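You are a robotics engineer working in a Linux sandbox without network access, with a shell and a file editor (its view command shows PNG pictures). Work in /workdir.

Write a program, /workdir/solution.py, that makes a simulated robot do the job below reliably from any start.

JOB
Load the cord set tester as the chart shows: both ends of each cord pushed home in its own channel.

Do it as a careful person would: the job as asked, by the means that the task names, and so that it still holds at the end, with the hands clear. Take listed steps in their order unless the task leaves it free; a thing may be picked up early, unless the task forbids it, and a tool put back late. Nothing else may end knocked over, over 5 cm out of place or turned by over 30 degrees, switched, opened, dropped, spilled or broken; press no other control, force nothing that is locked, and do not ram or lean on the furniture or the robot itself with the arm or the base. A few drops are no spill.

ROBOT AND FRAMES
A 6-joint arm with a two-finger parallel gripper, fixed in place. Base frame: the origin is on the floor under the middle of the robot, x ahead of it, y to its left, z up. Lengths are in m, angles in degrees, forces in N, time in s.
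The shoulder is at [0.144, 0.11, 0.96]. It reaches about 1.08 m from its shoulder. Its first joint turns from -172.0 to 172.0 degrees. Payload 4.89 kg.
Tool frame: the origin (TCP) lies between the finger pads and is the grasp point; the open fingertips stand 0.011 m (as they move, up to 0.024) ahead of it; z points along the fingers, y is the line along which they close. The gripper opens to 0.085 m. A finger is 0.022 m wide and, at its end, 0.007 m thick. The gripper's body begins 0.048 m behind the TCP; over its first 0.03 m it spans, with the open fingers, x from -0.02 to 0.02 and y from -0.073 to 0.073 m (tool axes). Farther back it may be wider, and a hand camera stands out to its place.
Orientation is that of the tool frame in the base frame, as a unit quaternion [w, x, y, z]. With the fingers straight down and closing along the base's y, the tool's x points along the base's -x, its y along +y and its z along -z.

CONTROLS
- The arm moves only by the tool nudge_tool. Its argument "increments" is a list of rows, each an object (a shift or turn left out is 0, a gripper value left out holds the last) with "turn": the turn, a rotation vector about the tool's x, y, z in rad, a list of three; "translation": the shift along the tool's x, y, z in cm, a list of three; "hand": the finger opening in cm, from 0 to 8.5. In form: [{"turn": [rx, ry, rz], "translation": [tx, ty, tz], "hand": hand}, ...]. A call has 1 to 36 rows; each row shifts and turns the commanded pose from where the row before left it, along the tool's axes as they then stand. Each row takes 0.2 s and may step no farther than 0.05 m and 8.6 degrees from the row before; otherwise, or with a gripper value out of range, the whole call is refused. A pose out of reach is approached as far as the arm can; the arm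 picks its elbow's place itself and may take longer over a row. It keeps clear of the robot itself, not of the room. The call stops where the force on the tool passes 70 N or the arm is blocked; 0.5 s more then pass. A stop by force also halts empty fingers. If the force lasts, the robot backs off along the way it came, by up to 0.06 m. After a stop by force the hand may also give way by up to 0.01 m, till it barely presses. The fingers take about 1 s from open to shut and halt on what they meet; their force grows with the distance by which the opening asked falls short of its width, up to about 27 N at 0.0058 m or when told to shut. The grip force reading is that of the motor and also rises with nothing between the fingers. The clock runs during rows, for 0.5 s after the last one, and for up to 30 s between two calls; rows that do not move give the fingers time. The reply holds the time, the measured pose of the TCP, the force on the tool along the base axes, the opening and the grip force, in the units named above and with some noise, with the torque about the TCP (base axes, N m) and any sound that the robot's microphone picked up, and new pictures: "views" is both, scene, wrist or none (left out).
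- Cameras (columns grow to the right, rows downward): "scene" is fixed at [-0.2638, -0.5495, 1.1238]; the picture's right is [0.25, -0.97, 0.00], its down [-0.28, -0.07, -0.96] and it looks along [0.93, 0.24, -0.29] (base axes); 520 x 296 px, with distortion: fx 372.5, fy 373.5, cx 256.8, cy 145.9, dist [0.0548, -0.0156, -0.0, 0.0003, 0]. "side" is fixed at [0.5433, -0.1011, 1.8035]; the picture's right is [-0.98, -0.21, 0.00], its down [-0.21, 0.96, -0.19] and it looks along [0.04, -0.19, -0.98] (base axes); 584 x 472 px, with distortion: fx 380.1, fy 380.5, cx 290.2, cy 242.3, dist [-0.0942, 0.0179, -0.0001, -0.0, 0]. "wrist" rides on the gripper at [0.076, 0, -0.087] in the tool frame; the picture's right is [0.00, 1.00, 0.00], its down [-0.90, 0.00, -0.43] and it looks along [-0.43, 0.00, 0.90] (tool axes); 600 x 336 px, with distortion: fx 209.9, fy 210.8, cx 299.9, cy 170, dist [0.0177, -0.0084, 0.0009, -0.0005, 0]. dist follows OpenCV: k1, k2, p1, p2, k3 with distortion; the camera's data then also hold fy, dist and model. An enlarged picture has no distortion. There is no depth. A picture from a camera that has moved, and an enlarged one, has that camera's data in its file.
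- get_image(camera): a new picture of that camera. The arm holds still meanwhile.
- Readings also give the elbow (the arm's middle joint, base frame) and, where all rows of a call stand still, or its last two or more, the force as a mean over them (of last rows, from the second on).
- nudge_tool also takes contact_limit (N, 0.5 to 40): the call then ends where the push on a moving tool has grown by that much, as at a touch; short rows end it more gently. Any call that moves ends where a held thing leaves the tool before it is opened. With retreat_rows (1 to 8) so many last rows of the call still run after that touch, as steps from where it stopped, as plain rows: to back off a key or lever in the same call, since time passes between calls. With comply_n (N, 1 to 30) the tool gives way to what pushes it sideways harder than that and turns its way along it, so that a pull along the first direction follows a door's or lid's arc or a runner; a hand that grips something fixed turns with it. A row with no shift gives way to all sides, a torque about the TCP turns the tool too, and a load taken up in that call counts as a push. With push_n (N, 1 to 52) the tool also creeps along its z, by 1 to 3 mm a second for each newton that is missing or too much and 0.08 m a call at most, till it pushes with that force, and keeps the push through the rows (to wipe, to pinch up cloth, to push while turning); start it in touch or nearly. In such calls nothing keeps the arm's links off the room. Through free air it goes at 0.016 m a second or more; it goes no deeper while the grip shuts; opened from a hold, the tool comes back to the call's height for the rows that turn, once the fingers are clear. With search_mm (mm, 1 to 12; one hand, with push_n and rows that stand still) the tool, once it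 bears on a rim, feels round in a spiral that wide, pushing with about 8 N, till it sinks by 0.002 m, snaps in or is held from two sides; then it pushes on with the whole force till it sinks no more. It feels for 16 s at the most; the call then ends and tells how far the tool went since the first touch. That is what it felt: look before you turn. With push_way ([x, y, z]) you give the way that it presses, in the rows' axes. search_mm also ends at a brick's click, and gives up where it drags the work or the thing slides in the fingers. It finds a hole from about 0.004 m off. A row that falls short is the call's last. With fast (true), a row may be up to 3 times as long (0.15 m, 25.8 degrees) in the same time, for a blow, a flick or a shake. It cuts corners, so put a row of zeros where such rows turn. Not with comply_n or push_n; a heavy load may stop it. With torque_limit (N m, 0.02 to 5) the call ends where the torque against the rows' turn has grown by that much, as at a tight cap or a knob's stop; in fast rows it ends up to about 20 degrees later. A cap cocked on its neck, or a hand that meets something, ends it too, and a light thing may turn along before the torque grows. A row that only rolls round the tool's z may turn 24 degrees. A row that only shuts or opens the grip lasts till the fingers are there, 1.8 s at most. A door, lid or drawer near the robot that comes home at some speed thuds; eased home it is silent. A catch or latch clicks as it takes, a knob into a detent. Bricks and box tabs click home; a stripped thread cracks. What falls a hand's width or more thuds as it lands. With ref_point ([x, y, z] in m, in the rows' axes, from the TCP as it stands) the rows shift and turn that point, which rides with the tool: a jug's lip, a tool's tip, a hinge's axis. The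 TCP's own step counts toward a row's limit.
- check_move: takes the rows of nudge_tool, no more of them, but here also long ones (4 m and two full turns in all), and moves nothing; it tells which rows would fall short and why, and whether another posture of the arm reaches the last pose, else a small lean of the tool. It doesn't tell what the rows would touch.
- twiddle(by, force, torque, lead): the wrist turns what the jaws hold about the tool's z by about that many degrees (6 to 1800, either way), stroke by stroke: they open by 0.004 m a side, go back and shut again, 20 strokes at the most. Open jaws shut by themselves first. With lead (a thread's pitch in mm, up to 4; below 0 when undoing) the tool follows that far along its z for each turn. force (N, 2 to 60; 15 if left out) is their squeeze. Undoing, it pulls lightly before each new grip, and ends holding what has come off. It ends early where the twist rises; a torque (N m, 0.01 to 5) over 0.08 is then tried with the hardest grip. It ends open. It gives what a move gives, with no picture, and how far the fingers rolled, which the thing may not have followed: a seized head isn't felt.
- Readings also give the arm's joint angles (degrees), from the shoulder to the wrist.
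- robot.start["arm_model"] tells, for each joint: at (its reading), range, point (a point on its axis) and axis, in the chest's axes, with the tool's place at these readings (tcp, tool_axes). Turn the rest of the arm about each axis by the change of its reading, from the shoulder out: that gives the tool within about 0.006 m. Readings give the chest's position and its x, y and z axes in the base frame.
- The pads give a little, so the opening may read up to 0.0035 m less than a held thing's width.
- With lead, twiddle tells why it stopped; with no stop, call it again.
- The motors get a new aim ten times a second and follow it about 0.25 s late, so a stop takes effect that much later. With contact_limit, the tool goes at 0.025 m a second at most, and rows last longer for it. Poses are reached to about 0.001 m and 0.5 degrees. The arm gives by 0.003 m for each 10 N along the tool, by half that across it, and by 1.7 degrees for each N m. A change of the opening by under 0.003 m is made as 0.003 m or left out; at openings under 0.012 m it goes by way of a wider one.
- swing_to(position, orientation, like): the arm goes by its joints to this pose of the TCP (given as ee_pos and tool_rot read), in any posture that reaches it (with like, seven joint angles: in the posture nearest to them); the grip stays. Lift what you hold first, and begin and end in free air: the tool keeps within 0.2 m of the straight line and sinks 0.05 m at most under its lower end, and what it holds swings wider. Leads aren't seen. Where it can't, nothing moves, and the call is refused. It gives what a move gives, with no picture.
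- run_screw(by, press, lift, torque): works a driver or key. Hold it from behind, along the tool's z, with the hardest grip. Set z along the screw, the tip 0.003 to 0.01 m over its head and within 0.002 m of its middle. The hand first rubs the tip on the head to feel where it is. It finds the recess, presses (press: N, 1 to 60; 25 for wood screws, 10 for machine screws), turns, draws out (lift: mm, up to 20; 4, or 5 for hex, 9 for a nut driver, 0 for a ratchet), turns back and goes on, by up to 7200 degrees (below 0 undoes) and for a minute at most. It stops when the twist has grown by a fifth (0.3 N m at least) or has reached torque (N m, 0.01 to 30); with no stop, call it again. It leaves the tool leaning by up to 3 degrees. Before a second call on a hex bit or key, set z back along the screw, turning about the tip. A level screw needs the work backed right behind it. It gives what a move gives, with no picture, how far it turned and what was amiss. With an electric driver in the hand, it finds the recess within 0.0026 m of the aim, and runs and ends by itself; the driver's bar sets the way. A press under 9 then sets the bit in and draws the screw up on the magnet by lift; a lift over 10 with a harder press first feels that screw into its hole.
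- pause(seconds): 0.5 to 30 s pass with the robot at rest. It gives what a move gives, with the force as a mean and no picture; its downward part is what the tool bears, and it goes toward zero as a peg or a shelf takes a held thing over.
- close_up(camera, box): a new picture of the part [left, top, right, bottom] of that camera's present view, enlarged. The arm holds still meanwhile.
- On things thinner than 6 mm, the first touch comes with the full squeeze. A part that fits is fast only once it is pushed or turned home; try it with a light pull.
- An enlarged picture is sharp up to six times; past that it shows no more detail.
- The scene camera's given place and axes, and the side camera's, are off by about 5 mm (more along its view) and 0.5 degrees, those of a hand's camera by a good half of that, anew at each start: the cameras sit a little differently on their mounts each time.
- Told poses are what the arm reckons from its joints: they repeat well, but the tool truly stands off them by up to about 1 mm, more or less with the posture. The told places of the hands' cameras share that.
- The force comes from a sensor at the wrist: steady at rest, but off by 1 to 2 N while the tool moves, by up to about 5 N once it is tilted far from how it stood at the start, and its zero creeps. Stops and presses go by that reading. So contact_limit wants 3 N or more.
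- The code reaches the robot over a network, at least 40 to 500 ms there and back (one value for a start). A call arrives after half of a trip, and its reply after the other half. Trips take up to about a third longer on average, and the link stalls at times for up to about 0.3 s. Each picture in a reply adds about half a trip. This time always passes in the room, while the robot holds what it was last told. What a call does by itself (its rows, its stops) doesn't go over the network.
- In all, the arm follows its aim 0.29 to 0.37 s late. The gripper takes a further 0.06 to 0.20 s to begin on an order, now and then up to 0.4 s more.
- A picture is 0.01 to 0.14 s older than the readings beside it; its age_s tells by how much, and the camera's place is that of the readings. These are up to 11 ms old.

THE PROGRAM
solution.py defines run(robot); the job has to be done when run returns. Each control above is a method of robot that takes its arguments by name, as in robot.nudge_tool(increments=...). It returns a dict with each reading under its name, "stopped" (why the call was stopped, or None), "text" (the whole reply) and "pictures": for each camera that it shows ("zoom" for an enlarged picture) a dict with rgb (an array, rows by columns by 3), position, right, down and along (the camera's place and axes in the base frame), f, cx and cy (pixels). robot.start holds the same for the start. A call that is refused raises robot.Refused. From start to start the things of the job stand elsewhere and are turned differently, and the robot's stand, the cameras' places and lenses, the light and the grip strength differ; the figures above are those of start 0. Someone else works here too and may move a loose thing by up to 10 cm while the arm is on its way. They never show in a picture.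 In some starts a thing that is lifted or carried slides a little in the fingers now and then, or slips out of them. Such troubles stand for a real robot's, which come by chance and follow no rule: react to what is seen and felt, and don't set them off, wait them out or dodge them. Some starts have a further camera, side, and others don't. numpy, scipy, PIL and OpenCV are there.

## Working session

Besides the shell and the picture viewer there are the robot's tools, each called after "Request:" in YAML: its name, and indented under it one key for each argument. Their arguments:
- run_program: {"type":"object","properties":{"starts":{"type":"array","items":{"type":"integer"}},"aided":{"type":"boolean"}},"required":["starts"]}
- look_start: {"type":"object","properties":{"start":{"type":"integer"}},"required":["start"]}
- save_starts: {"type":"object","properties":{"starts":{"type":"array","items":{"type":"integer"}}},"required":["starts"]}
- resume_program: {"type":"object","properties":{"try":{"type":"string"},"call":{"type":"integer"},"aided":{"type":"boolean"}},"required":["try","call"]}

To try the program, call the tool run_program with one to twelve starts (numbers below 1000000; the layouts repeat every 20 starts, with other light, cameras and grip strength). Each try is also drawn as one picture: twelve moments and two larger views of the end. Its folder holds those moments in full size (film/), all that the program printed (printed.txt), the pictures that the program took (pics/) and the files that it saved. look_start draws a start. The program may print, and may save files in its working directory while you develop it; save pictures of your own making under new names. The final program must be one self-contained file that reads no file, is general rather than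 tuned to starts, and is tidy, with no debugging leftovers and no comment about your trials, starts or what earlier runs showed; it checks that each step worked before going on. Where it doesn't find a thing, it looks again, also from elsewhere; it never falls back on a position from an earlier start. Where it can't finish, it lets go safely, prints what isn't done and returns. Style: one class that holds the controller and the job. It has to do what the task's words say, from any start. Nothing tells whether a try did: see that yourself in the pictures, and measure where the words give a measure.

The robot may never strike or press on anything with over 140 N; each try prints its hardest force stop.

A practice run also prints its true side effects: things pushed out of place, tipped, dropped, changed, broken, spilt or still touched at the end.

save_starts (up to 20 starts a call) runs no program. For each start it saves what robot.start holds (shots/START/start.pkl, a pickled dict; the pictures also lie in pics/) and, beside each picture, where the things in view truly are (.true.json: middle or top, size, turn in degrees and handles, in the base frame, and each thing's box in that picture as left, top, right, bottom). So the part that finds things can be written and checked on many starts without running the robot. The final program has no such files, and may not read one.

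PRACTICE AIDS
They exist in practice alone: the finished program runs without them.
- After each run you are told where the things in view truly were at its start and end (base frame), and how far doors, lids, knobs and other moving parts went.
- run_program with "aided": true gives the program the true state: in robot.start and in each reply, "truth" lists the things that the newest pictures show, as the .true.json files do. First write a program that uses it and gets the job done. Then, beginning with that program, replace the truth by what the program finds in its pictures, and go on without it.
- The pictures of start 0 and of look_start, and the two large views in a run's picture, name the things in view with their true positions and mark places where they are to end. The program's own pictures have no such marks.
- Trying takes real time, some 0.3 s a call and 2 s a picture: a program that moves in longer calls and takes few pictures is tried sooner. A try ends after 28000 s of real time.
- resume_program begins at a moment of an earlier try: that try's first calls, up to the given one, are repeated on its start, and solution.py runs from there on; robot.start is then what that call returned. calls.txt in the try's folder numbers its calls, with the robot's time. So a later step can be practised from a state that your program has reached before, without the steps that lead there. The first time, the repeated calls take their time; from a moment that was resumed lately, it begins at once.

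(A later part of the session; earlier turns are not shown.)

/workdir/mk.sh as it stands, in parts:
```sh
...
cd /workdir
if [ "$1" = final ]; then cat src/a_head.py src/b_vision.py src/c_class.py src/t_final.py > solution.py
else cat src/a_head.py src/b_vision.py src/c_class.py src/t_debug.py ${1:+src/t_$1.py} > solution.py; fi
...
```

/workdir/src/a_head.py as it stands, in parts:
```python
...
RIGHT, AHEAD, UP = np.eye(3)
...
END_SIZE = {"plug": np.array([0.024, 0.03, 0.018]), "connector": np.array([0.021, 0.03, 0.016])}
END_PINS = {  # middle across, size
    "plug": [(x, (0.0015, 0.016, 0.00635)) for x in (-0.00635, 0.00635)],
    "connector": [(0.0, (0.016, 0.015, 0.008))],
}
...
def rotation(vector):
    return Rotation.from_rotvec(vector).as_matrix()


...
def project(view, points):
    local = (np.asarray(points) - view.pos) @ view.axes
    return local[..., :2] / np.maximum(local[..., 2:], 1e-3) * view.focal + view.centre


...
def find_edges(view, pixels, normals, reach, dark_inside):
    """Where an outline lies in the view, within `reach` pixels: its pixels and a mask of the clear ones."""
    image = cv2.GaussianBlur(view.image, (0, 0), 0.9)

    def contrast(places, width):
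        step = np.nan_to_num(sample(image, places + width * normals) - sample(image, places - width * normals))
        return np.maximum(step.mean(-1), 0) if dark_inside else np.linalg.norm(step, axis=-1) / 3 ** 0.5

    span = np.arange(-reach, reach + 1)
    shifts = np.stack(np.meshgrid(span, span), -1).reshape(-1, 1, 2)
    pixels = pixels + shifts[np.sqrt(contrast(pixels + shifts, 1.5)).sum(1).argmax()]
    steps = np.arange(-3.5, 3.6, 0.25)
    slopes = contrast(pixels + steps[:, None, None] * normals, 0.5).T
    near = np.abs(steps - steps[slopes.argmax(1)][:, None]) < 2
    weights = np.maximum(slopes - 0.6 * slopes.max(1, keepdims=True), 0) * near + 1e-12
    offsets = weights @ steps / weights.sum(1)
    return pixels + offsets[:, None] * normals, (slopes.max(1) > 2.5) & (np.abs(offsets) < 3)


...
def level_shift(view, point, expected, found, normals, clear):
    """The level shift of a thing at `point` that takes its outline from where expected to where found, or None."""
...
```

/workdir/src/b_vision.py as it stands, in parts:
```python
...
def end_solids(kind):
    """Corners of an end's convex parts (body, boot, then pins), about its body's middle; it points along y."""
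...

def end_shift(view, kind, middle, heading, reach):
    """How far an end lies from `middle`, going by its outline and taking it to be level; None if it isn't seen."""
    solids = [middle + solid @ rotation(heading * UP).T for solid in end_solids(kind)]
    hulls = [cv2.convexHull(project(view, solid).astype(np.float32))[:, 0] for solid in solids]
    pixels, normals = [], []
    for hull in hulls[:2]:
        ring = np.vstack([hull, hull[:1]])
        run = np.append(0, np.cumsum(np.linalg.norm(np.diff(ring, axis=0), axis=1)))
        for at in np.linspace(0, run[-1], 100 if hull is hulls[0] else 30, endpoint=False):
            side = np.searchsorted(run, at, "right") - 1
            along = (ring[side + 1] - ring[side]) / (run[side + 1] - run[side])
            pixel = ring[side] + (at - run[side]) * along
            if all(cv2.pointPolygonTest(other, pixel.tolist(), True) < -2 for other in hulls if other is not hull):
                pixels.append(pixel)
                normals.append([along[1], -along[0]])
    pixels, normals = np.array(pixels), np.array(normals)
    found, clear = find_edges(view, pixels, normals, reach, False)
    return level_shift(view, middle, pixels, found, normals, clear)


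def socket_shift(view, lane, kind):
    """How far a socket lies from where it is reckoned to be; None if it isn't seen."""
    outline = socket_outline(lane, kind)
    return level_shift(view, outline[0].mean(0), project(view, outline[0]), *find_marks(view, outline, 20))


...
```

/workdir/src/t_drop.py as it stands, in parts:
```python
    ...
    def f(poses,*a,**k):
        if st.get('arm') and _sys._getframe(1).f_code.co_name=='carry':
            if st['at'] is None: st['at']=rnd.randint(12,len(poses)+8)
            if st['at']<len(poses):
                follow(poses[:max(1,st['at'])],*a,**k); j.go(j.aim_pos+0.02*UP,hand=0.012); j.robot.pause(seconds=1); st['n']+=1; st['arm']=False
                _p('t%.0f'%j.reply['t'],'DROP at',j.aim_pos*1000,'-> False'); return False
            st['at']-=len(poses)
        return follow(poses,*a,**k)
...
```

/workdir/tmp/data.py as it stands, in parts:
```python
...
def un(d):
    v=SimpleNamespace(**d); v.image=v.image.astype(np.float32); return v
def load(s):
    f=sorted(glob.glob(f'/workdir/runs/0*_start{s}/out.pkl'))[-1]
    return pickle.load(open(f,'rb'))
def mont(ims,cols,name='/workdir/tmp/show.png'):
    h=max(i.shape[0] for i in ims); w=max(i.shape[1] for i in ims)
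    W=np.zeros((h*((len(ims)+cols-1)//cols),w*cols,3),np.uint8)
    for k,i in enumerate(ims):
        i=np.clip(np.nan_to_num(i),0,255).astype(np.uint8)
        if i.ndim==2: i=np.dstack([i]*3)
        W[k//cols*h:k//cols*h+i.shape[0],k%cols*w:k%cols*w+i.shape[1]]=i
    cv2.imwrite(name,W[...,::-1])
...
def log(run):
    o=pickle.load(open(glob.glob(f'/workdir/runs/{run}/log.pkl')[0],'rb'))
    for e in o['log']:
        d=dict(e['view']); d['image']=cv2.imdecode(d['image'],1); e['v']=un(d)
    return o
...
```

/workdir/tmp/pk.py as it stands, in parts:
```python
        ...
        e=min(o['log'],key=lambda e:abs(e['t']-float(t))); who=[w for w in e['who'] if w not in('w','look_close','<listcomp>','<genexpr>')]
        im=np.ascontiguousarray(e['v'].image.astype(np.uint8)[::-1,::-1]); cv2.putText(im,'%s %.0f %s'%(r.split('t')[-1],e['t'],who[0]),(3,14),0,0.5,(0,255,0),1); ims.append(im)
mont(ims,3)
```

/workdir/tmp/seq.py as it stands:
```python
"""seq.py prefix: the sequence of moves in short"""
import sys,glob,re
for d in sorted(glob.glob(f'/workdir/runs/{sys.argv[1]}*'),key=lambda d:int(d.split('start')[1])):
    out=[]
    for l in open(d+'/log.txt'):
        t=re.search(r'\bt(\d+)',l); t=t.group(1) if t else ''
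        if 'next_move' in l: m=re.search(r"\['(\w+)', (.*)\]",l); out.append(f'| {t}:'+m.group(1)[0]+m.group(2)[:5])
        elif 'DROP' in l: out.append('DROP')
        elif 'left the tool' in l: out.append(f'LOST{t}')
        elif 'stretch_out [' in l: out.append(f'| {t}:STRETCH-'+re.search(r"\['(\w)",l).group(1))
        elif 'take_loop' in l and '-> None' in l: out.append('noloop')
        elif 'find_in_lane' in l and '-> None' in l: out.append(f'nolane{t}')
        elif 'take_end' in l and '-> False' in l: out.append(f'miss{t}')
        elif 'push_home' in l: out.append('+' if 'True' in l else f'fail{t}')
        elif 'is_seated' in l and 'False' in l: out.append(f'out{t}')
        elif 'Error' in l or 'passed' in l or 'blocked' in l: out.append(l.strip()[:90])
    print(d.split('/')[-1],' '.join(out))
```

View /workdir/tmp/show.png

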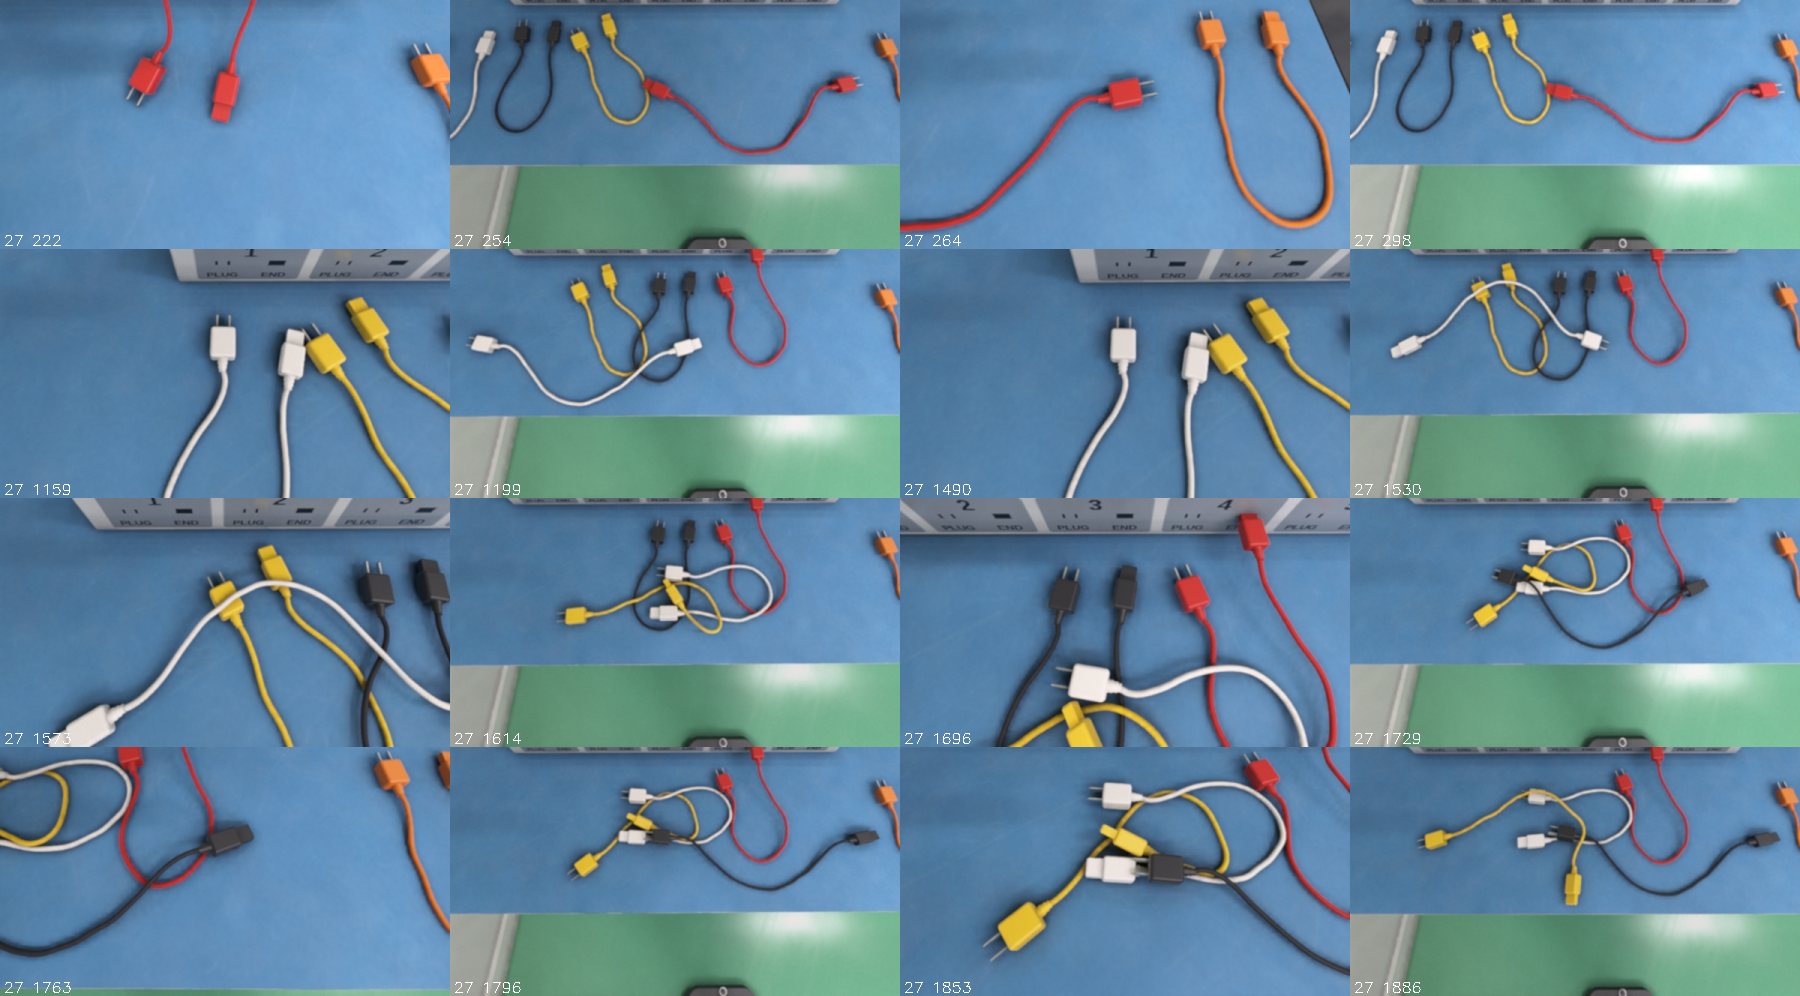

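```bash
cd /workdir && sed -i "s/if 'next_move' in l:/if 'next_move  ->' in l:/" tmp/seq.py && python3 tmp/seq.py 014 | cut -c1-1500; awk '/t4[0-9][0-9]|t5[0-3][0-9]/{f=1} f{print}' runs/014_start27/log.txt | head -50 | cut -c1-140
```

```text
014_start20 | 34:w-0.36 DROP | 74:w-0.36 | 113:o0.444 DROP | 146:o0.444 | 185:r0.125 DROP | 261:STRETCH-r | 300:STRETCH-r | 349:STRETCH-r LOST384
014_start23 | 34:w-0.43 DROP | 114:STRETCH-w | 149:STRETCH-w | 157:w-0.43 noloop | 179:w-0.43 noloop | 234:STRETCH-w | 243:w-0.43 noloop | 267:w-0.43 noloop | 321:STRETCH-w | 330:b0.0 + fail405 fail431 fail451 fail476 fail503 fail528 fail555 out581 | 589:o-0.38 DROP | 622:o-0.38 DROP LOST679
014_start27 | 40:w-0.40 DROP | 82:w-0.40 | 122:o0.419 DROP | 164:r0.125 DROP | 247:STRETCH-r | 292:STRETCH-r | 302:r0.125 fail356 + fail411 + out461 nolane463 out483 | 503:b-0.27 | 551:b-0.27 | 601:b-0.27 | 649:b-0.26 | 696:b-0.27 | 745:b0.0 + fail825 fail847 fail875 fail903 fail932 fail962 fail991 out1020 | 1038:w-0.25 + miss1106 miss1116 out1135 | 1192:STRETCH-w | 1210:w-0.33 | 1258:w-0.25 + miss1323 miss1333 out1353 | 1370:w-0.25 + miss1435 miss1445 out1464 | 1523:STRETCH-w | 1607:STRETCH-y | 1638:y0.25 noloop | 1721:STRETCH-b | 1790:STRETCH-b | 1880:STRETCH-y | 1942:STRETCH-b | 1962:y0.25 + miss2038 miss2050 out2071 | 2093:w-0.34 noloop | 2134:w-0.25 noloop | 2204:STRETCH-w | 2223:w-0.34 noloop | 2258:w-0.25 noloop LOST2312
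014_start31 | 39:w0.423 DROP | 74:w0.423 | 118:o-0.02 DROP | 201:STRETCH-o | 247:STRETCH-o | 257:o-0.02 DROP | 296:o-0.02 | 338:r0.125 + + | 430:y0.25 + + | 525:o-0.12 + fail601 fail630 fail659 fail688 fail716 fail745 fail773 out801 | 843:STRETCH-o | 854:o-0.12 + fail930 fail960 fail988 fail1017 fail1046 fail1075 fail1103 out1132 | 1142:o-0.12 + fail1218 fail1247 fail1276 fail1306 fail1336 fail1365 fail1394 out1422 | 1464:STRETCH-o | 1474:o-0.12 + fail1550 fail1579 fail1608 fail1636 fail1665 fail1694 fail1722 out1750 | 1760:o-0.12 + fail1837 fail1867 fail1896 fail1925 fail1946 fail1975 fail2004 out2032 | 2073:STRETCH-o | 2082:o-0.12 + + | 2174:b0.0 + nolane2233 out2253 | 2263:w-0.25 + + | 2360:b0.0 + +
t400 take_end ['connector', array([ 191.2, -105.3,    8. ])] -> True open 21.3
       end_shift take_aim [0.4 0.3]
       socket_shift take_aim [0.3 0.9]
     t408 stop:  heard: None F [ 0.1 -8.8  0.8] open 0.0209 y -12.6
     t410 stop: in row 7: the force on the tool changed by as much a heard: None F [-1.1 -4.3  0.4] open 0.0209 y -12.6
       end_shift seat_gap [ 0.3 -8.4]
t411 push_home ['red', 'connector'] -> False 
t420 put_back ['red', 'connector'] -> None 
t422 find_in_lane ['red'] -> connector [159.3 -74.1   8. ] -14° s0.92 
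       end_shift take_end [0.4 1.3]
t430 take_end ['connector', array([159.3, -74.1,   8. ])] -> True open 21.3
       end_shift take_aim [-0.3  0.3]
       socket_shift take_aim [0.2 4.2]
     t436 stop:  heard: None F [ -0.8 -11.2   1.6] open 0.0213 y -12.8
       end_shift take_aim [-0.4  0.2]
       socket_shift take_aim [-0.   0.8]
     t443 stop:  heard: None F [-0.3 -8.1  0.1] open 0.0213 y -13.1
       end_shift take_aim [-0.1  0.1]
       socket_shift take_aim [0.5 1. ]
     t449 stop:  heard: None F [ -0.2 -11.4   1.3] open 0.0209 y -12.6
     t452 stop: in row 7: the force on the tool changed by as much a heard: None F [ 0.  -0.4 -0.6] open 0.0213 y -5.6
       end_shift seat_gap [-2.1  0.3]
t453 push_home ['red', 'connector'] -> True 
       end_shift seat_gap [-0.1 -8.3]
       end_shift seat_gap [ 0.5 -7.9]
       end_shift seat_gap [  0.6 -10.9]
t461 is_seated ['red', 'connector'] -> False 
t463 find_in_lane ['red'] -> None 
       end_shift take_end [-0.3  1.3]
t469 take_end ['plug', array([ 97., -15.,  40.])] -> True open 23.9
     t473 stop:  heard: pop F [-1.3 -0.2 -0.4] open 0.0239 y -59.7
t479 put_back ['red', 'plug'] -> None 
       end_shift seat_gap None
       end_shift seat_gap None
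t483 is_seated ['red', 'plug'] -> False 
t483 unplug ['red'] -> None 
t503 survey  -> [['white', 'orange', 'black', 'red', 'yellow'], ['white', 'orange', 'black', 'red', 'yellow']] 
t503 next_move  -> ['black', -0.2706] 
t517 take_loop  -> 1.5708 open 3.4
t532 carry ['black', -0.2706] -> True 
t551 survey  -> [['white', 'orange', 'black', 'red', 'yellow'], ['white', 'orange', 'black', 'red', 'yellow']] 
t551 next_move  -> ['black', -0.2706] 
t566 take_loop  -> 1.5708 open 4.2
t581 carry ['black', -0.2706] -> True 
t601 survey  -> [['white', 'orange', 'black', 'red', 'yellow'], ['white', 'orange', 'black', 'red', 'yellow']] 
t601 next_move  -> ['black', -0.2706] 
t615 take_loop  -> 1.5708 open 4.2
t631 carry ['black', -0.2706] -> True 
t649 survey  -> [['white', 'orange', 'black', 'red', 'yellow'], ['white', 'orange', 'black', 'red', 'yellow']] 
t649 next_move  -> ['black', -0.2656] 
```

```bash
cd /workdir/tmp && python3 - <<'E'
from data import *
ims=[]
def add(r,t,who):
    o=log(r); e=min([e for e in o['log'] if who in e['who']],key=lambda e:abs(e['t']-t))
    im=np.ascontiguousarray(e['v'].image.astype(np.uint8)[::-1,::-1]); cv2.putText(im,'%s %.0f %s'%(r.split('t')[-1],e['t'],who),(3,330),0,0.5,(255,255,255),1); ims.append(im)
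for r,t in (('014_start31',620),('014_start31',2150),('014_start27',403)):
    add(r,t-12,'find_in_lane'); add(r,t-3,'take_end'); add(r,t,'take_aim')
mont(ims,3)
E
```

```text
(no output)
```

View /workdir/tmp/show.png

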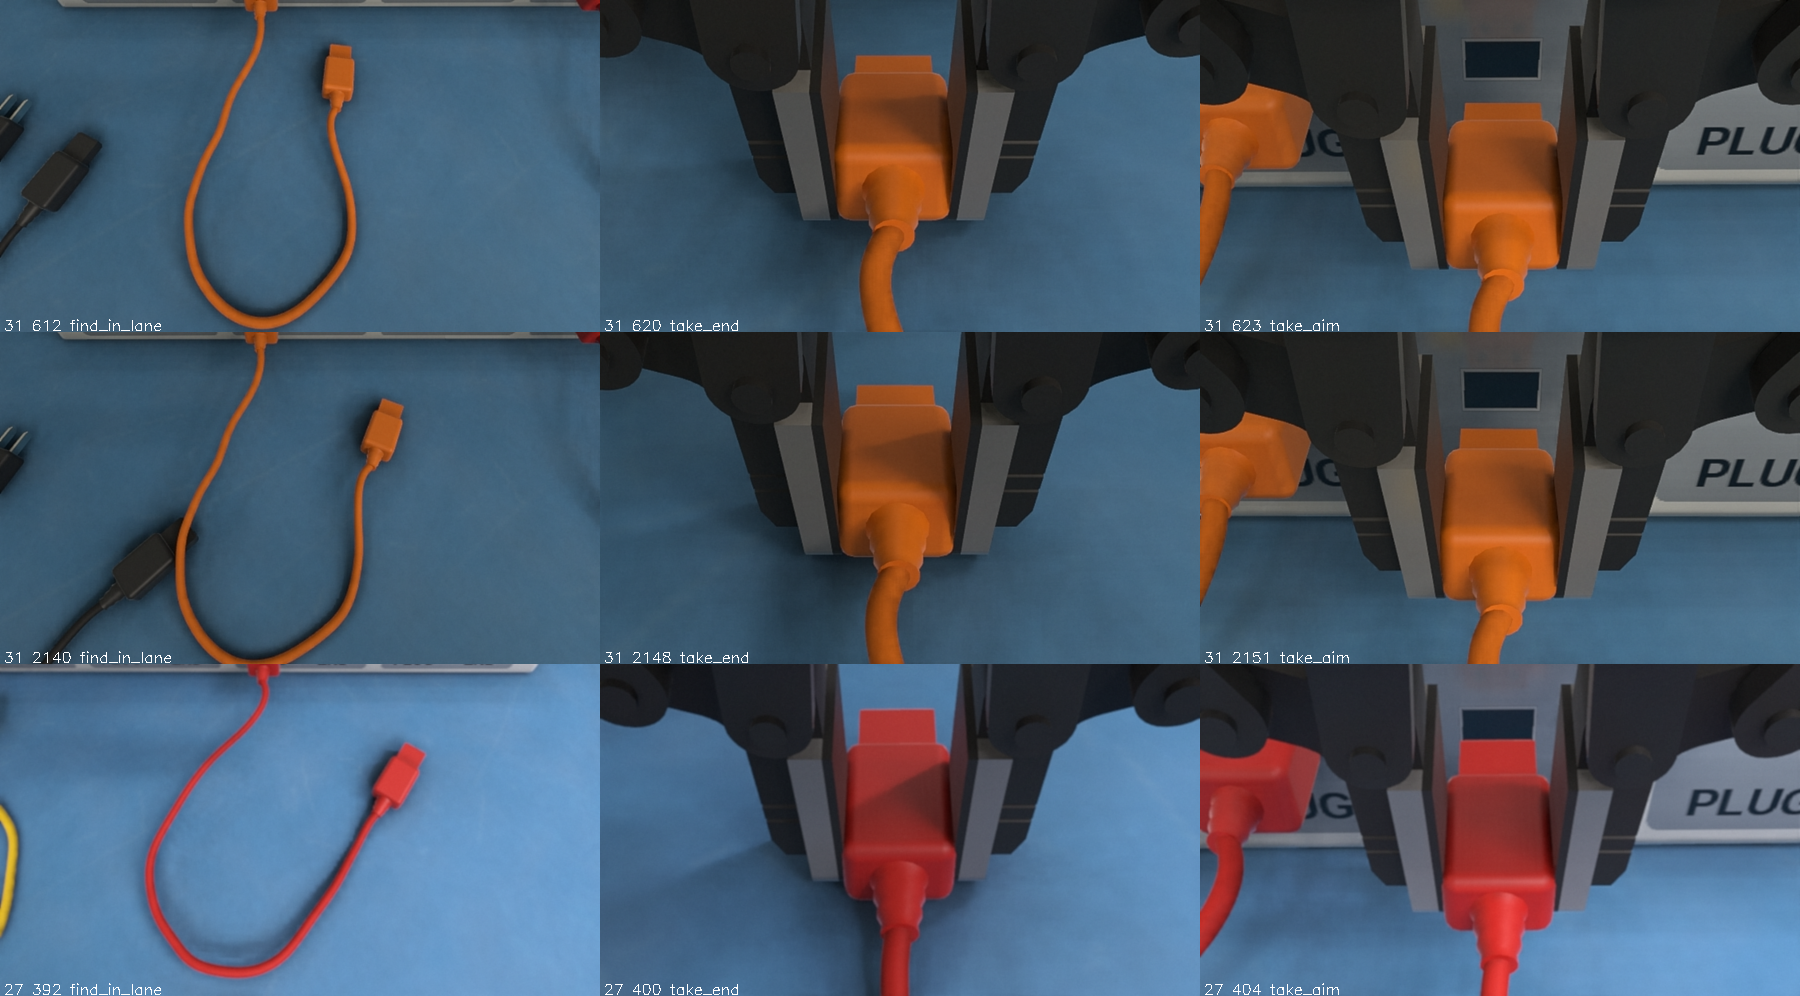

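```bash
cd /workdir && awk '/^t5[5-9][0-9]|^t6[0-3][0-9]/{f=1} /^t64/{f=0} f{print}' runs/014_start31/log.txt | cut -c1-130 | sed 's/the force on the tool changed by as much a/force/;s/\s\+/ /g' | tail -32; echo; for r in 014_start31 014_start27 014_start23; do grep -B4 "push_home.*False" runs/$r/log.txt | grep "stop: in row" | sed 's/.*F \[/[/' | awk '{printf "%s ", $NF}'; echo; done; grep -h "take_end \[\|fail" runs/014_start23/log.txt | tail -8 | cut -c1-100
```

```text
t555 carry ['orange', -0.125] -> True 
t558 find_in_lane ['orange'] -> plug [-163.8 -93.7 9. ] 2° s0.92 
 end_shift take_end [-1. 0.2]
t566 take_end ['plug', array([-163.8, -93.7, 9. ])] -> True open 23.9
 end_shift take_aim [ 0.3 -0.2]
 socket_shift take_aim [0.2 0. ]
 t573 stop: heard: None F [-0.7 -2.4 0.6] open 0.0239 y -11.0
 t576 stop: heard: snap F [ 1.5 -18.7 3.8] open 0.0239 y 1.2
t577 push_home ['orange', 'plug'] -> True 
 end_shift seat_gap [0.1 1. ]
t583 find_in_lane ['orange'] -> connector [-78.8 -90.3 8. ] -20° s0.86 
 end_shift take_end [0.7 5.1]
t591 take_end ['connector', array([-78.8, -90.3, 8. ])] -> True open 21.2
 end_shift take_aim [ 0.6 -0.7]
 socket_shift take_aim [0.3 1.6]
 t598 stop: heard: None F [-0.6 -0.3 0.2] open 0.0209 y -11.5
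 t600 stop: in row 7: force heard: None F [-0.1 -2.8 1.3] open 0.0209 y -9.7
 end_shift seat_gap [ 0.2 -7.5]
t601 push_home ['orange', 'connector'] -> False 
t610 put_back ['orange', 'connector'] -> None 
t612 find_in_lane ['orange'] -> connector [-97.1 -75.1 8. ] -10° s0.85 
 end_shift take_end [0.1 6.6]
t620 take_end ['connector', array([-97.1, -75.1, 8. ])] -> True open 20.9
 end_shift take_aim [ 0.3 -0.8]
 socket_shift take_aim [0.2 2.2]
 t626 stop: heard: None F [-0.3 -0.3 -0.1] open 0.0209 y -10.7
 t629 stop: in row 7: force heard: None F [-0.2 -0.9 0.5] open 0.0209 y -8.7
 end_shift seat_gap None
t630 push_home ['orange', 'connector'] -> False 
t639 put_back ['orange', 'connector'] -> None 

-9.7 -8.7 -8.3 -8.6 -9.1 -7.9 -7.8 -8.7 -8.3 -9.4 -8.9 -9.1 -8.5 -8.7 -10.1 -10.0 -8.8 -8.5 -9.6 -8.5 -9.2 -8.5 -7.9 
-12.6 -8.8 -9.2 -9.6 -4.7 -4.2 -4.7 
-4.5 -9.1 -9.5 -9.8 -9.5 -9.5 
       end_shift take_end [-0.2  2.9]
t494 take_end ['connector', array([ 27.5, -73.3,   8. ])] -> True open 20.8
       end_shift take_end [-0.2  3.2]
t520 take_end ['connector', array([ 28.9, -74.4,   8. ])] -> True open 20.8
       end_shift take_end [0.3 3.7]
t546 take_end ['connector', array([ 27.7, -73.5,   8. ])] -> True open 20.8
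       end_shift take_end [-0.1  0.4]
t569 take_end ['plug', array([-28., -15.,  40.])] -> True open 23.9
```

```bash
cd /workdir && ls runs/014_start27 | head; python3 - <<'E'
p='src/b_vision.py'; s=open(p).read()
a=s.index("def end_shift("); b=s.index("def socket_shift(")
s=s[:a]+'''def end_outline(view, kind, middle, heading, pitch, with_pins):
    """Points on an end's silhouette in the view, about its middle, and their outward normals in the picture."""
    solids = [solid @ (rotation(heading * UP) @ rotation(pitch * RIGHT)).T for solid in end_solids(kind)]
    flat = [project(view, middle + solid).astype(np.float32) for solid in solids]
    rings = [cv2.convexHull(pixels, returnPoints=False)[:, 0] for pixels in flat]
    points, normals = [], []
    for k in range(len(solids) if with_pins else 2):
        ring = np.append(rings[k], rings[k][0])
        sides = np.diff(flat[k][ring], axis=0)
        run = np.append(0, np.cumsum(np.linalg.norm(sides, axis=1)))
        for at in np.linspace(0, run[-1], (100, 30, 70, 70)[k], endpoint=False):
            side = np.searchsorted(run, at, "right") - 1
            point = np.array([np.interp(at, run, column) for column in solids[k][ring].T])
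            pixel = project(view, middle + point).tolist()
            if all(cv2.pointPolygonTest(flat[n][rings[n]], pixel, True) < -2 for n in range(len(solids)) if n != k):
                points.append(point)
                normals.append(sides[side, ::-1] * [1, -1] / np.linalg.norm(sides[side]))
    return np.array(points), np.array(normals)


def end_shift(view, kind, middle, reach):
    """How far an end that is level and square to the tester lies from `middle`; None if it isn't seen."""
    points, normals = end_outline(view, kind, middle, 0, 0, False)
    pixels = project(view, middle + points)
    found, clear, _ = find_edges(view, pixels, normals, reach, False)
    return level_shift(view, middle, pixels, found, normals, clear)


def fit_lying_end(view, kind, middle, heading):
    """The true middle and the pitch of an end that rests where a level one at `middle` would; None if unseen."""
    def outline(shift, pitch):
        lowest = (np.vstack(end_solids(kind)) @ rotation(pitch * RIGHT).T)[:, 2].min()
        centre = middle + shift - (lowest + END_SIZE[kind][2] / 2) * UP
        points, normals = end_outline(view, kind, centre, heading, pitch, True)
        return centre, project(view, centre + points), normals

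    def attempt(shift, pitch, reach):
        centre, pixels, normals = outline(shift, pitch)
        found, clear, score = find_edges(view, pixels, normals, reach, False)
        more = level_shift(view, centre, pixels, found, normals, clear)
        return (0, pitch, None, None) if more is None else (score, pitch, shift + more, centre + more)

    return attempt


'''+s[b:]
open('/workdir/tmp/b_try.py','w').write(s)
p='src/a_head.py'; s=open(p).read()
s=s.replace('''    pixels = pixels + shifts[np.sqrt(contrast(pixels + shifts, 1.5)).sum(1).argmax()]
''','''    scores = np.sqrt(contrast(pixels + shifts, 1.5)).mean(1)
    pixels = pixels + shifts[scores.argmax()]
''').replace("(slopes.max(1) > 2.5) & (np.abs(offsets) < 3)","(slopes.max(1) > 2.5) & (np.abs(offsets) < 3), scores.max()")
open('/workdir/tmp/a_try.py','w').write(s)
E
cd tmp; cat a_try.py b_try.py > T.py; cat > grab.py <<'E'
"""collect take_end pictures with their outcome"""
from data import *
import re
out=[]
for d in sorted(glob.glob('/workdir/runs/01[1-9]_*')):
    r=d.split('/')[-1]; o=log(r); L=open(d+'/log.txt').read().split('\n')
    for i,l in enumerate(L):
        m=re.match(r"t(\d+) take_end \['(\w+)', array\(\[(.*?)\]\)\] -> True",l)
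        if not m: continue
        t=float(m.group(1)); mid=np.array(m.group(3).split(','),float)/1000
        e=min([e for e in o['log'] if 'take_end' in e['who']],key=lambda e:abs(e['t']-t))
        nxt=[]
        for x in L[i+1:]:
            nxt.append(x)
            if 'push_home' in x or 'put_back' in x: break
        txt=' '.join(nxt); stops=[x for x in nxt if 'stop:' in x]
        res='ok' if 'snap' in txt else 'unplug' if mid[2]>0.03 else 'slip' if not stops else 'jam%s'%stops[-1].split()[-1]
        if res=='ok' and len(stops)>2: res='ok%d'%len(stops)
        aim=[a for a in o['log'] if 'take_aim' in a['who'] and a['t']>e['t']]
        ax=e['pose'][1]; h=np.arctan2(-ax[0,1]*0+(-ax[1,1]),-ax[0,1])
        out.append(dict(run=r,t=t,kind=m.group(2),colour=e['ctx']['colour'],mid=mid,heading=h,res=res,view=e['view'],pose=e['pose'],grip=e['grip'],aim=aim[0]['view'] if aim else None,aimpose=aim[0]['pose'] if aim else None))
pickle.dump(out,open('grabs.pkl','wb')); print(len(out),{k:sum(o['res'][:2]==k for o in out) for k in('ok','ja','sl','un')})
E
python3 grab.py; cat > f1.py <<'E'
from data import *
import T
G=pickle.load(open('grabs.pkl','rb'))
def V(d):
    d=dict(d); d['image']=cv2.imdecode(d['image'],1); return un(d)
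if __name__=='__main__':
  sel=[g for g in G if g['res'][:2]=='ja'][::9][:6]+[g for g in G if g['res']=='ok'][::23][:6]
  ims=[]
  for g in sel:
    v=V(g['view']); mid=g['pose'][0]+g['pose'][1]@g['grip']
    att=T.fit_lying_end(v,g['kind'],mid,g['heading'])
    fits=[att(np.zeros(3),p,36) for p in np.radians(np.arange(-21,22,3))]
    b=max(fits,key=lambda f:f[0])
    pts,n=T.end_outline(v,g['kind'],b[3],g['heading'],b[1],True)
    im=cv2.resize(v.image.astype(np.uint8),None,fx=2,fy=2,interpolation=cv2.INTER_CUBIC)
    for p in T.project(v,b[3]+pts): cv2.circle(im,(int(round(2*p[0]+.5)),int(round(2*p[1]+.5))),1,(0,255,0),-1)
    im=np.ascontiguousarray(im[::-1,::-1][40:600,450:750]); cv2.putText(im,'%s %.0f %s'%(g['res'],np.degrees(b[1]),(b[2][:2]*1000).round(1)),(3,14),0,0.5,(255,255,255),1); ims.append(im)
    print(g['res'],g['kind'],g['colour'],np.round([f[0] for f in fits],1))
  mont(ims,6)
E
python3 f1.py
```

```text
calls.txt
film
film.png
log.pkl
log.txt
pics
printed.txt
solution.py
208 {'ok': 134, 'ja': 51, 'sl': 10, 'un': 13}
jam-5.9 connector red [4.2 4.1 4.  3.9 4.1 4.6 5.1 4.5 4.2 4.  0.  0.  0.  0.  0. ]
jam-12.6 connector red [3.9 3.9 3.8 3.7 3.7 4.  4.4 4.7 5.2 4.7 4.4 4.1 4.  3.7 0. ]
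jam-8.7 connector orange [3.5 3.5 3.7 4.5 4.3 3.8 3.6 3.5 3.5 3.3 3.2 0.  0.  0.  0. ]
jam-9.4 connector orange [3.4 3.4 3.5 4.3 4.6 3.7 3.6 3.5 3.4 3.3 3.2 2.9 0.  0.  0. ]
jam-8.7 connector orange [3.7 3.6 3.6 4.2 5.3 4.2 3.9 3.7 3.5 3.5 3.3 0.  0.  0.  0. ]
jam-1.4 connector orange [3.6 3.5 3.7 4.2 5.  4.1 3.9 3.7 3.6 3.5 3.4 3.1 0.  0.  0. ]
ok plug red [3.6 3.7 3.7 3.9 4.3 4.6 5.2 5.  4.6 4.2 3.9 3.5 0.  0.  0. ]
ok connector red [4.  3.8 3.6 3.8 4.1 4.6 5.4 5.  4.4 4.1 4.  3.8 3.5 0.  0. ]
ok plug white [5.  5.1 4.8 4.9 4.9 5.1 5.5 5.7 5.2 4.5 4.1 0.  0.  0.  0. ]
ok connector white [4.3 4.3 4.3 4.6 4.9 5.5 6.5 5.5 5.  4.5 4.3 4.1 0.  0.  0. ]
ok connector white [4.2 4.1 4.2 4.5 4.7 5.3 6.2 5.3 4.7 4.2 4.  4.  3.8 0.  0. ]
ok plug white [4.5 4.6 4.5 4.5 4.7 5.1 5.6 5.6 5.3 4.7 4.2 3.8 0.  0.  0. ]
```

View /workdir/tmp/show.png

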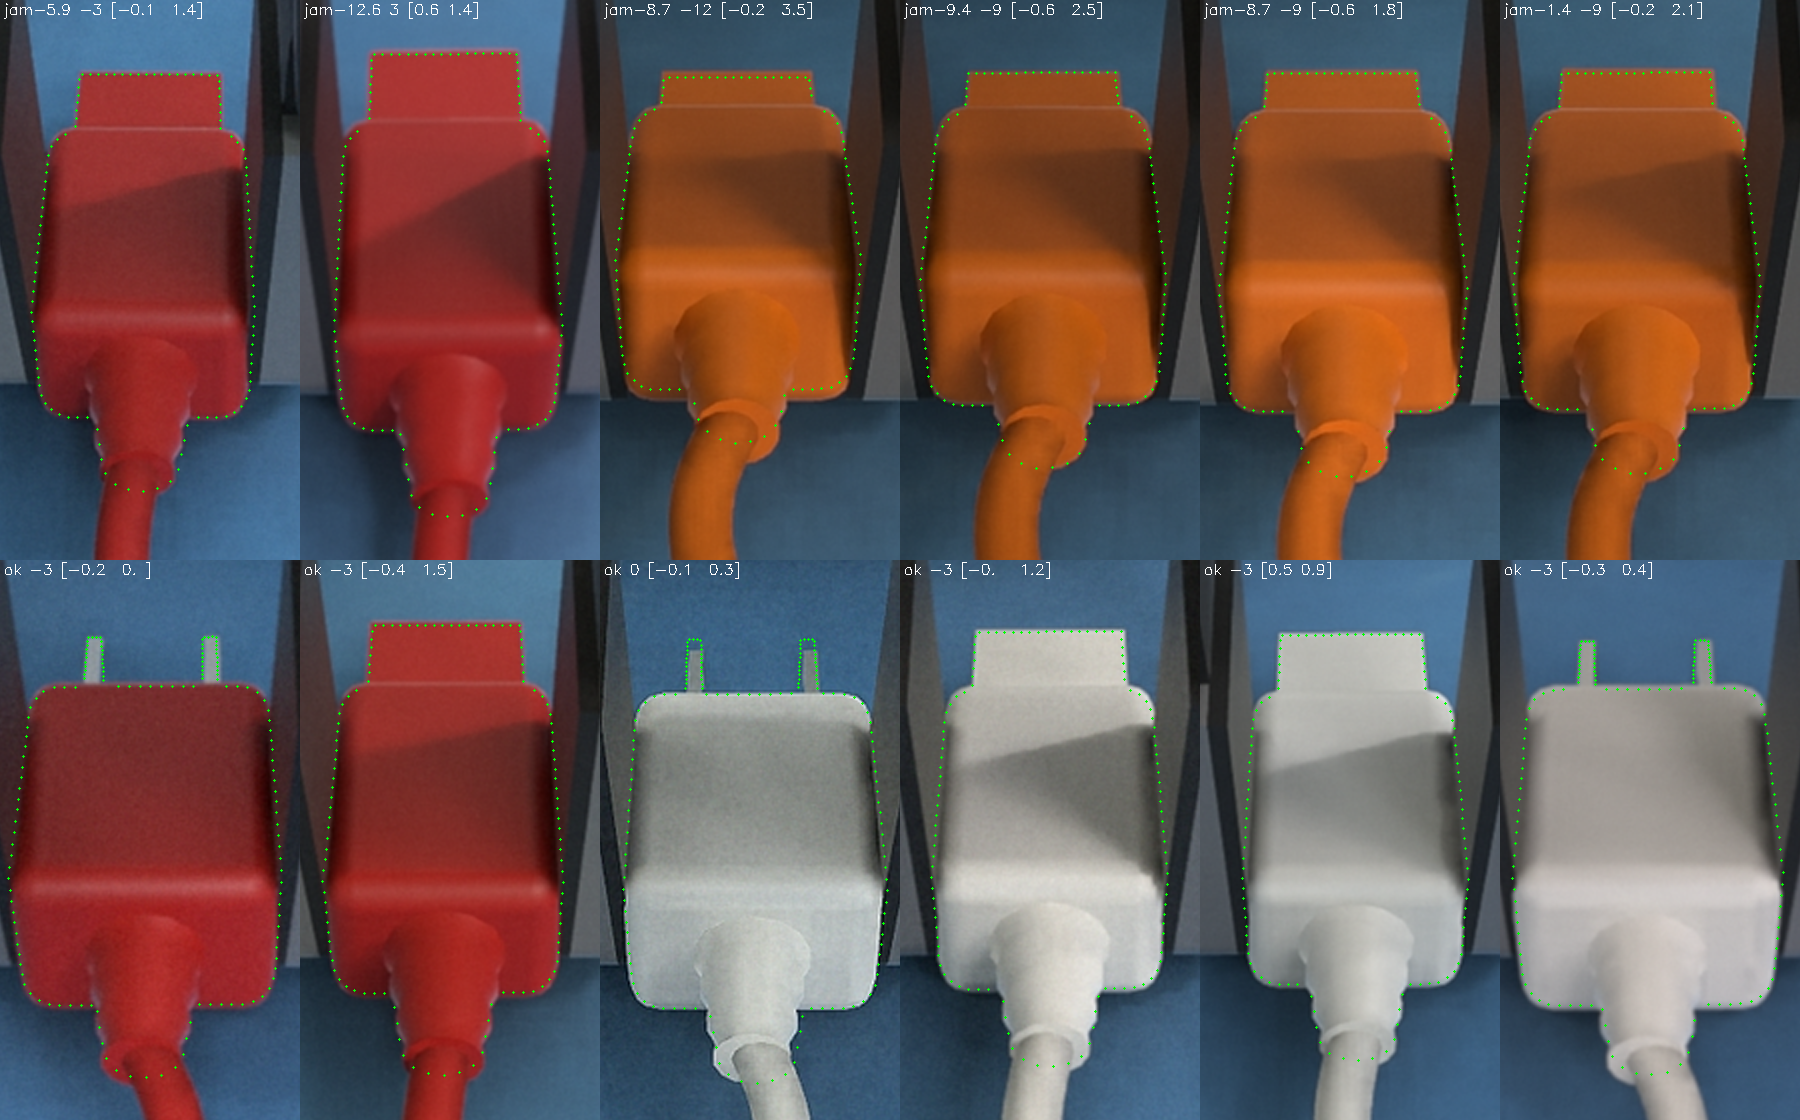

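```bash
cd /workdir/tmp && python3 - <<'E'
s=open('b_try.py').read()
a=s.index("def fit_lying_end("); b=s.index("def socket_shift(")
s=s[:a]+'''def fit_lying_end(view, kind, middle, heading):
    """The middle and the pitch of an end that rests on what a level one at `middle` would; None if it isn't seen."""
    def attempt(shift, pitch, reach):
        lowest = (np.vstack(end_solids(kind)) @ rotation(pitch * RIGHT).T)[:, 2].min()
        centre = middle + shift - (lowest + END_SIZE[kind][2] / 2) * UP
        points, normals = end_outline(view, kind, centre, heading, pitch, True)
        pixels = project(view, centre + points)
        found, clear, score = find_edges(view, pixels, normals, reach, False)
        more = level_shift(view, centre, pixels, found, normals, clear)
        return (0, pitch, shift, None) if more is None else (score, pitch, shift + more, centre + more)

    def best_of(shift, pitches, reach):
        return max((attempt(shift, pitch, reach) for pitch in pitches), key=lambda fit: fit[0])

    _, pitch, shift, _ = best_of(np.zeros(3), np.radians(np.arange(-18, 16, 3)), 32)
    _, pitch, shift, centre = best_of(shift, pitch + np.radians(np.arange(-2, 2.1, 0.5)), 5)
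    return None if centre is None else (centre, pitch)


'''+s[b:]
open('b_try.py','w').write(s)
E
cat a_try.py b_try.py > T.py; cat > f2.py <<'E'
from f1 import *
import time
from multiprocessing import Pool
def one(g):
    v=V(g['view']); mid=g['pose'][0]+g['pose'][1]@g['grip']
    t=time.process_time(); f=T.fit_lying_end(v,g['kind'],mid,g['heading'])
    if f is None: return None
    return np.degrees(f[1]),(T.rotation(-g['heading']*T.UP)@(f[0]-mid))*1000,time.process_time()-t
R=Pool(4).map(one,G)
np.set_printoptions(suppress=True,precision=1,linewidth=220)
for kind in ('plug','connector'):
    for res in ('ok','ja','un','sl'):
        P=[r for g,r in zip(G,R) if g['kind']==kind and g['res'][:2]==res]
        if P: print(kind,res,len(P),'none',sum(p is None for p in P),np.sort([p[0] for p in P if p]),'shift',np.mean([p[1] for p in P if p],0),np.std([p[1] for p in P if p],0))
print(np.mean([r[2] for r in R if r]))
print([(g['run'][-7:],g['colour'][0],g['res'],round(r[0],1)) for g,r in zip(G,R) if r and g['res'][:2]=='ja' and r[0]>-7])
for c in T.COLOURS: print(c,[np.median([r[0] for g,r in zip(G,R) if r and g['res']=='ok' and g['colour']==c and g['kind']==k]).round(1) for k in T.END_SIZE])
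E
nproc; python3 f2.py
```

```text
2
plug ok 73 none 0 [-3.5 -3.  -3.  -3.  -3.  -3.  -3.  -3.  -3.  -3.  -2.5 -2.5 -2.5 -2.5 -2.5 -2.5 -2.5 -2.5 -2.5 -2.5 -2.5 -2.5 -2.5 -2.5 -2.5 -2.5 -2.5 -2.5 -2.5 -2.5 -2.5 -2.5 -2.5 -2.5 -2.5 -2.5 -2.5 -2.5 -2.5 -2.5 -2.5 -2.5 -2.5
 -2.5 -2.5 -2.5 -2.5 -2.5 -2.5 -2.  -2.  -2.  -2.  -2.  -2.  -2.  -2.  -2.  -2.  -2.  -2.  -2.  -2.  -2.  -2.  -2.  -1.5 -1.5  0.   0.   1.   1.   1. ] shift [-0.4  0.1  0.5] [0.4 0.4 0.1]
plug ja 2 none 0 [-2.5  2.5] shift [-0.   0.3  0.5] [0.1 0.2 0. ]
plug un 13 none 2 [-18.5 -18.5 -18.5 -18.  -18.  -18.  -17.  -17.  -17.  -12.5  -2.5] shift [-0.6 -2.5  3.2] [0.7 2.5 0.9]
plug sl 5 none 0 [-3.5 -2.5 -2.5 -2.   0. ] shift [-0.3  0.3  0.4] [0.5 0.4 0.2]
connector ok 61 none 0 [-7.5 -3.  -3.  -3.  -2.5 -2.5 -2.5 -2.5 -2.5 -2.  -2.  -2.  -2.  -2.  -2.  -2.  -2.  -2.  -2.  -2.  -2.  -2.  -2.  -2.  -2.  -2.  -2.  -2.  -2.  -2.  -2.  -2.  -2.  -2.  -2.  -2.  -1.5 -1.5 -1.5 -1.5 -1.5 -1.5 -1.5
 -1.5 -1.5 -1.5 -1.5 -1.5 -1.5 -1.5 -1.5 -1.5 -1.5 -1.5 -1.5 -1.5 -1.5 -1.5 -1.  -1.  -1. ] shift [-0.4  1.6  0.4] [0.4 0.7 0.2]
connector ja 49 none 0 [-10.5 -10.  -10.  -10.  -10.  -10.  -10.  -10.  -10.  -10.  -10.  -10.  -10.  -10.   -9.5  -9.5  -9.5  -9.5  -9.   -9.   -9.   -9.   -9.   -9.   -9.   -9.   -9.   -9.   -9.   -8.5  -8.5  -8.5  -8.5  -8.5  -8.5  -8.5
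  -8.5  -8.5  -8.5  -8.5  -8.   -8.   -8.   -8.   -7.5  -7.5  -2.    4.    4.5] shift [-0.7  1.7  1.7] [0.3 0.9 0.3]
connector sl 5 none 0 [-10.  -10.   -8.5  -2.5  -1.5] shift [-0.1  1.9  1.3] [0.4 0.7 0.7]
0.7064871430048544
[('start12', 'r', 'jam-5.9', np.float64(-2.0)), ('start19', 'b', 'jam-1.7', np.float64(2.5)), ('start20', 'w', 'jam-2.3', np.float64(-2.5)), ('start27', 'r', 'jam-12.6', np.float64(4.5)), ('start27', 'r', 'jam-5.6', np.float64(4.0))]
white [np.float64(-2.0), np.float64(-2.0)]
orange [np.float64(-2.5), np.float64(-1.5)]
black [np.float64(-2.5), np.float64(-2.5)]
red [np.float64(-2.5), np.float64(-2.0)]
yellow [np.float64(-2.5), np.float64(-1.5)]
```

```bash
cd /workdir/tmp && cat > f3.py <<'E'
from f1 import *
from multiprocessing import Pool
def one(a):
    g,L=a
    T.END_PINS['plug']=[(x,(0.0015,L,0.00635)) for x in(-0.00635,0.00635)]; T.END_PINS['connector']=[(0.0,(0.016,L,0.008))]
    v=V(g['view']); mid=g['pose'][0]+g['pose'][1]@g['grip']
    f=T.fit_lying_end(v,g['kind'],mid,g['heading'])
    return np.degrees(f[1]),(T.rotation(-g['heading']*T.UP)@(f[0]-mid))[1]*1000
np.set_printoptions(suppress=True,precision=1,linewidth=220)
with Pool(2) as P:
  for kind,Ls in (('plug',(0.0145,0.0135,0.0125)),('connector',(0.0142,0.0135,0.013))):
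    S=[g for g in G if g['kind']==kind and g['res']=='ok'][::2]
    for L in Ls:
        R=np.array(P.map(one,[(g,L) for g in S])); print(kind,L,np.percentile(R[:,0],[0,10,50,90,100]),R[:,1].mean().round(2))
E
python3 f3.py
```

```text
plug 0.0145 [-1.5 -0.5  0.   0.   1. ] 0.43
plug 0.0135 [0.  0.3 1.  1.5 1.5] 0.3
plug 0.0125 [1.  1.  1.5 2.4 3.5] 0.03
connector 0.0142 [-2.  -1.  -1.  -0.5  1. ] 1.92
connector 0.0135 [-1.  -1.   0.   0.5  1.5] 2.09
connector 0.013 [-1.  0.  1.  1.  2.] 2.09
```

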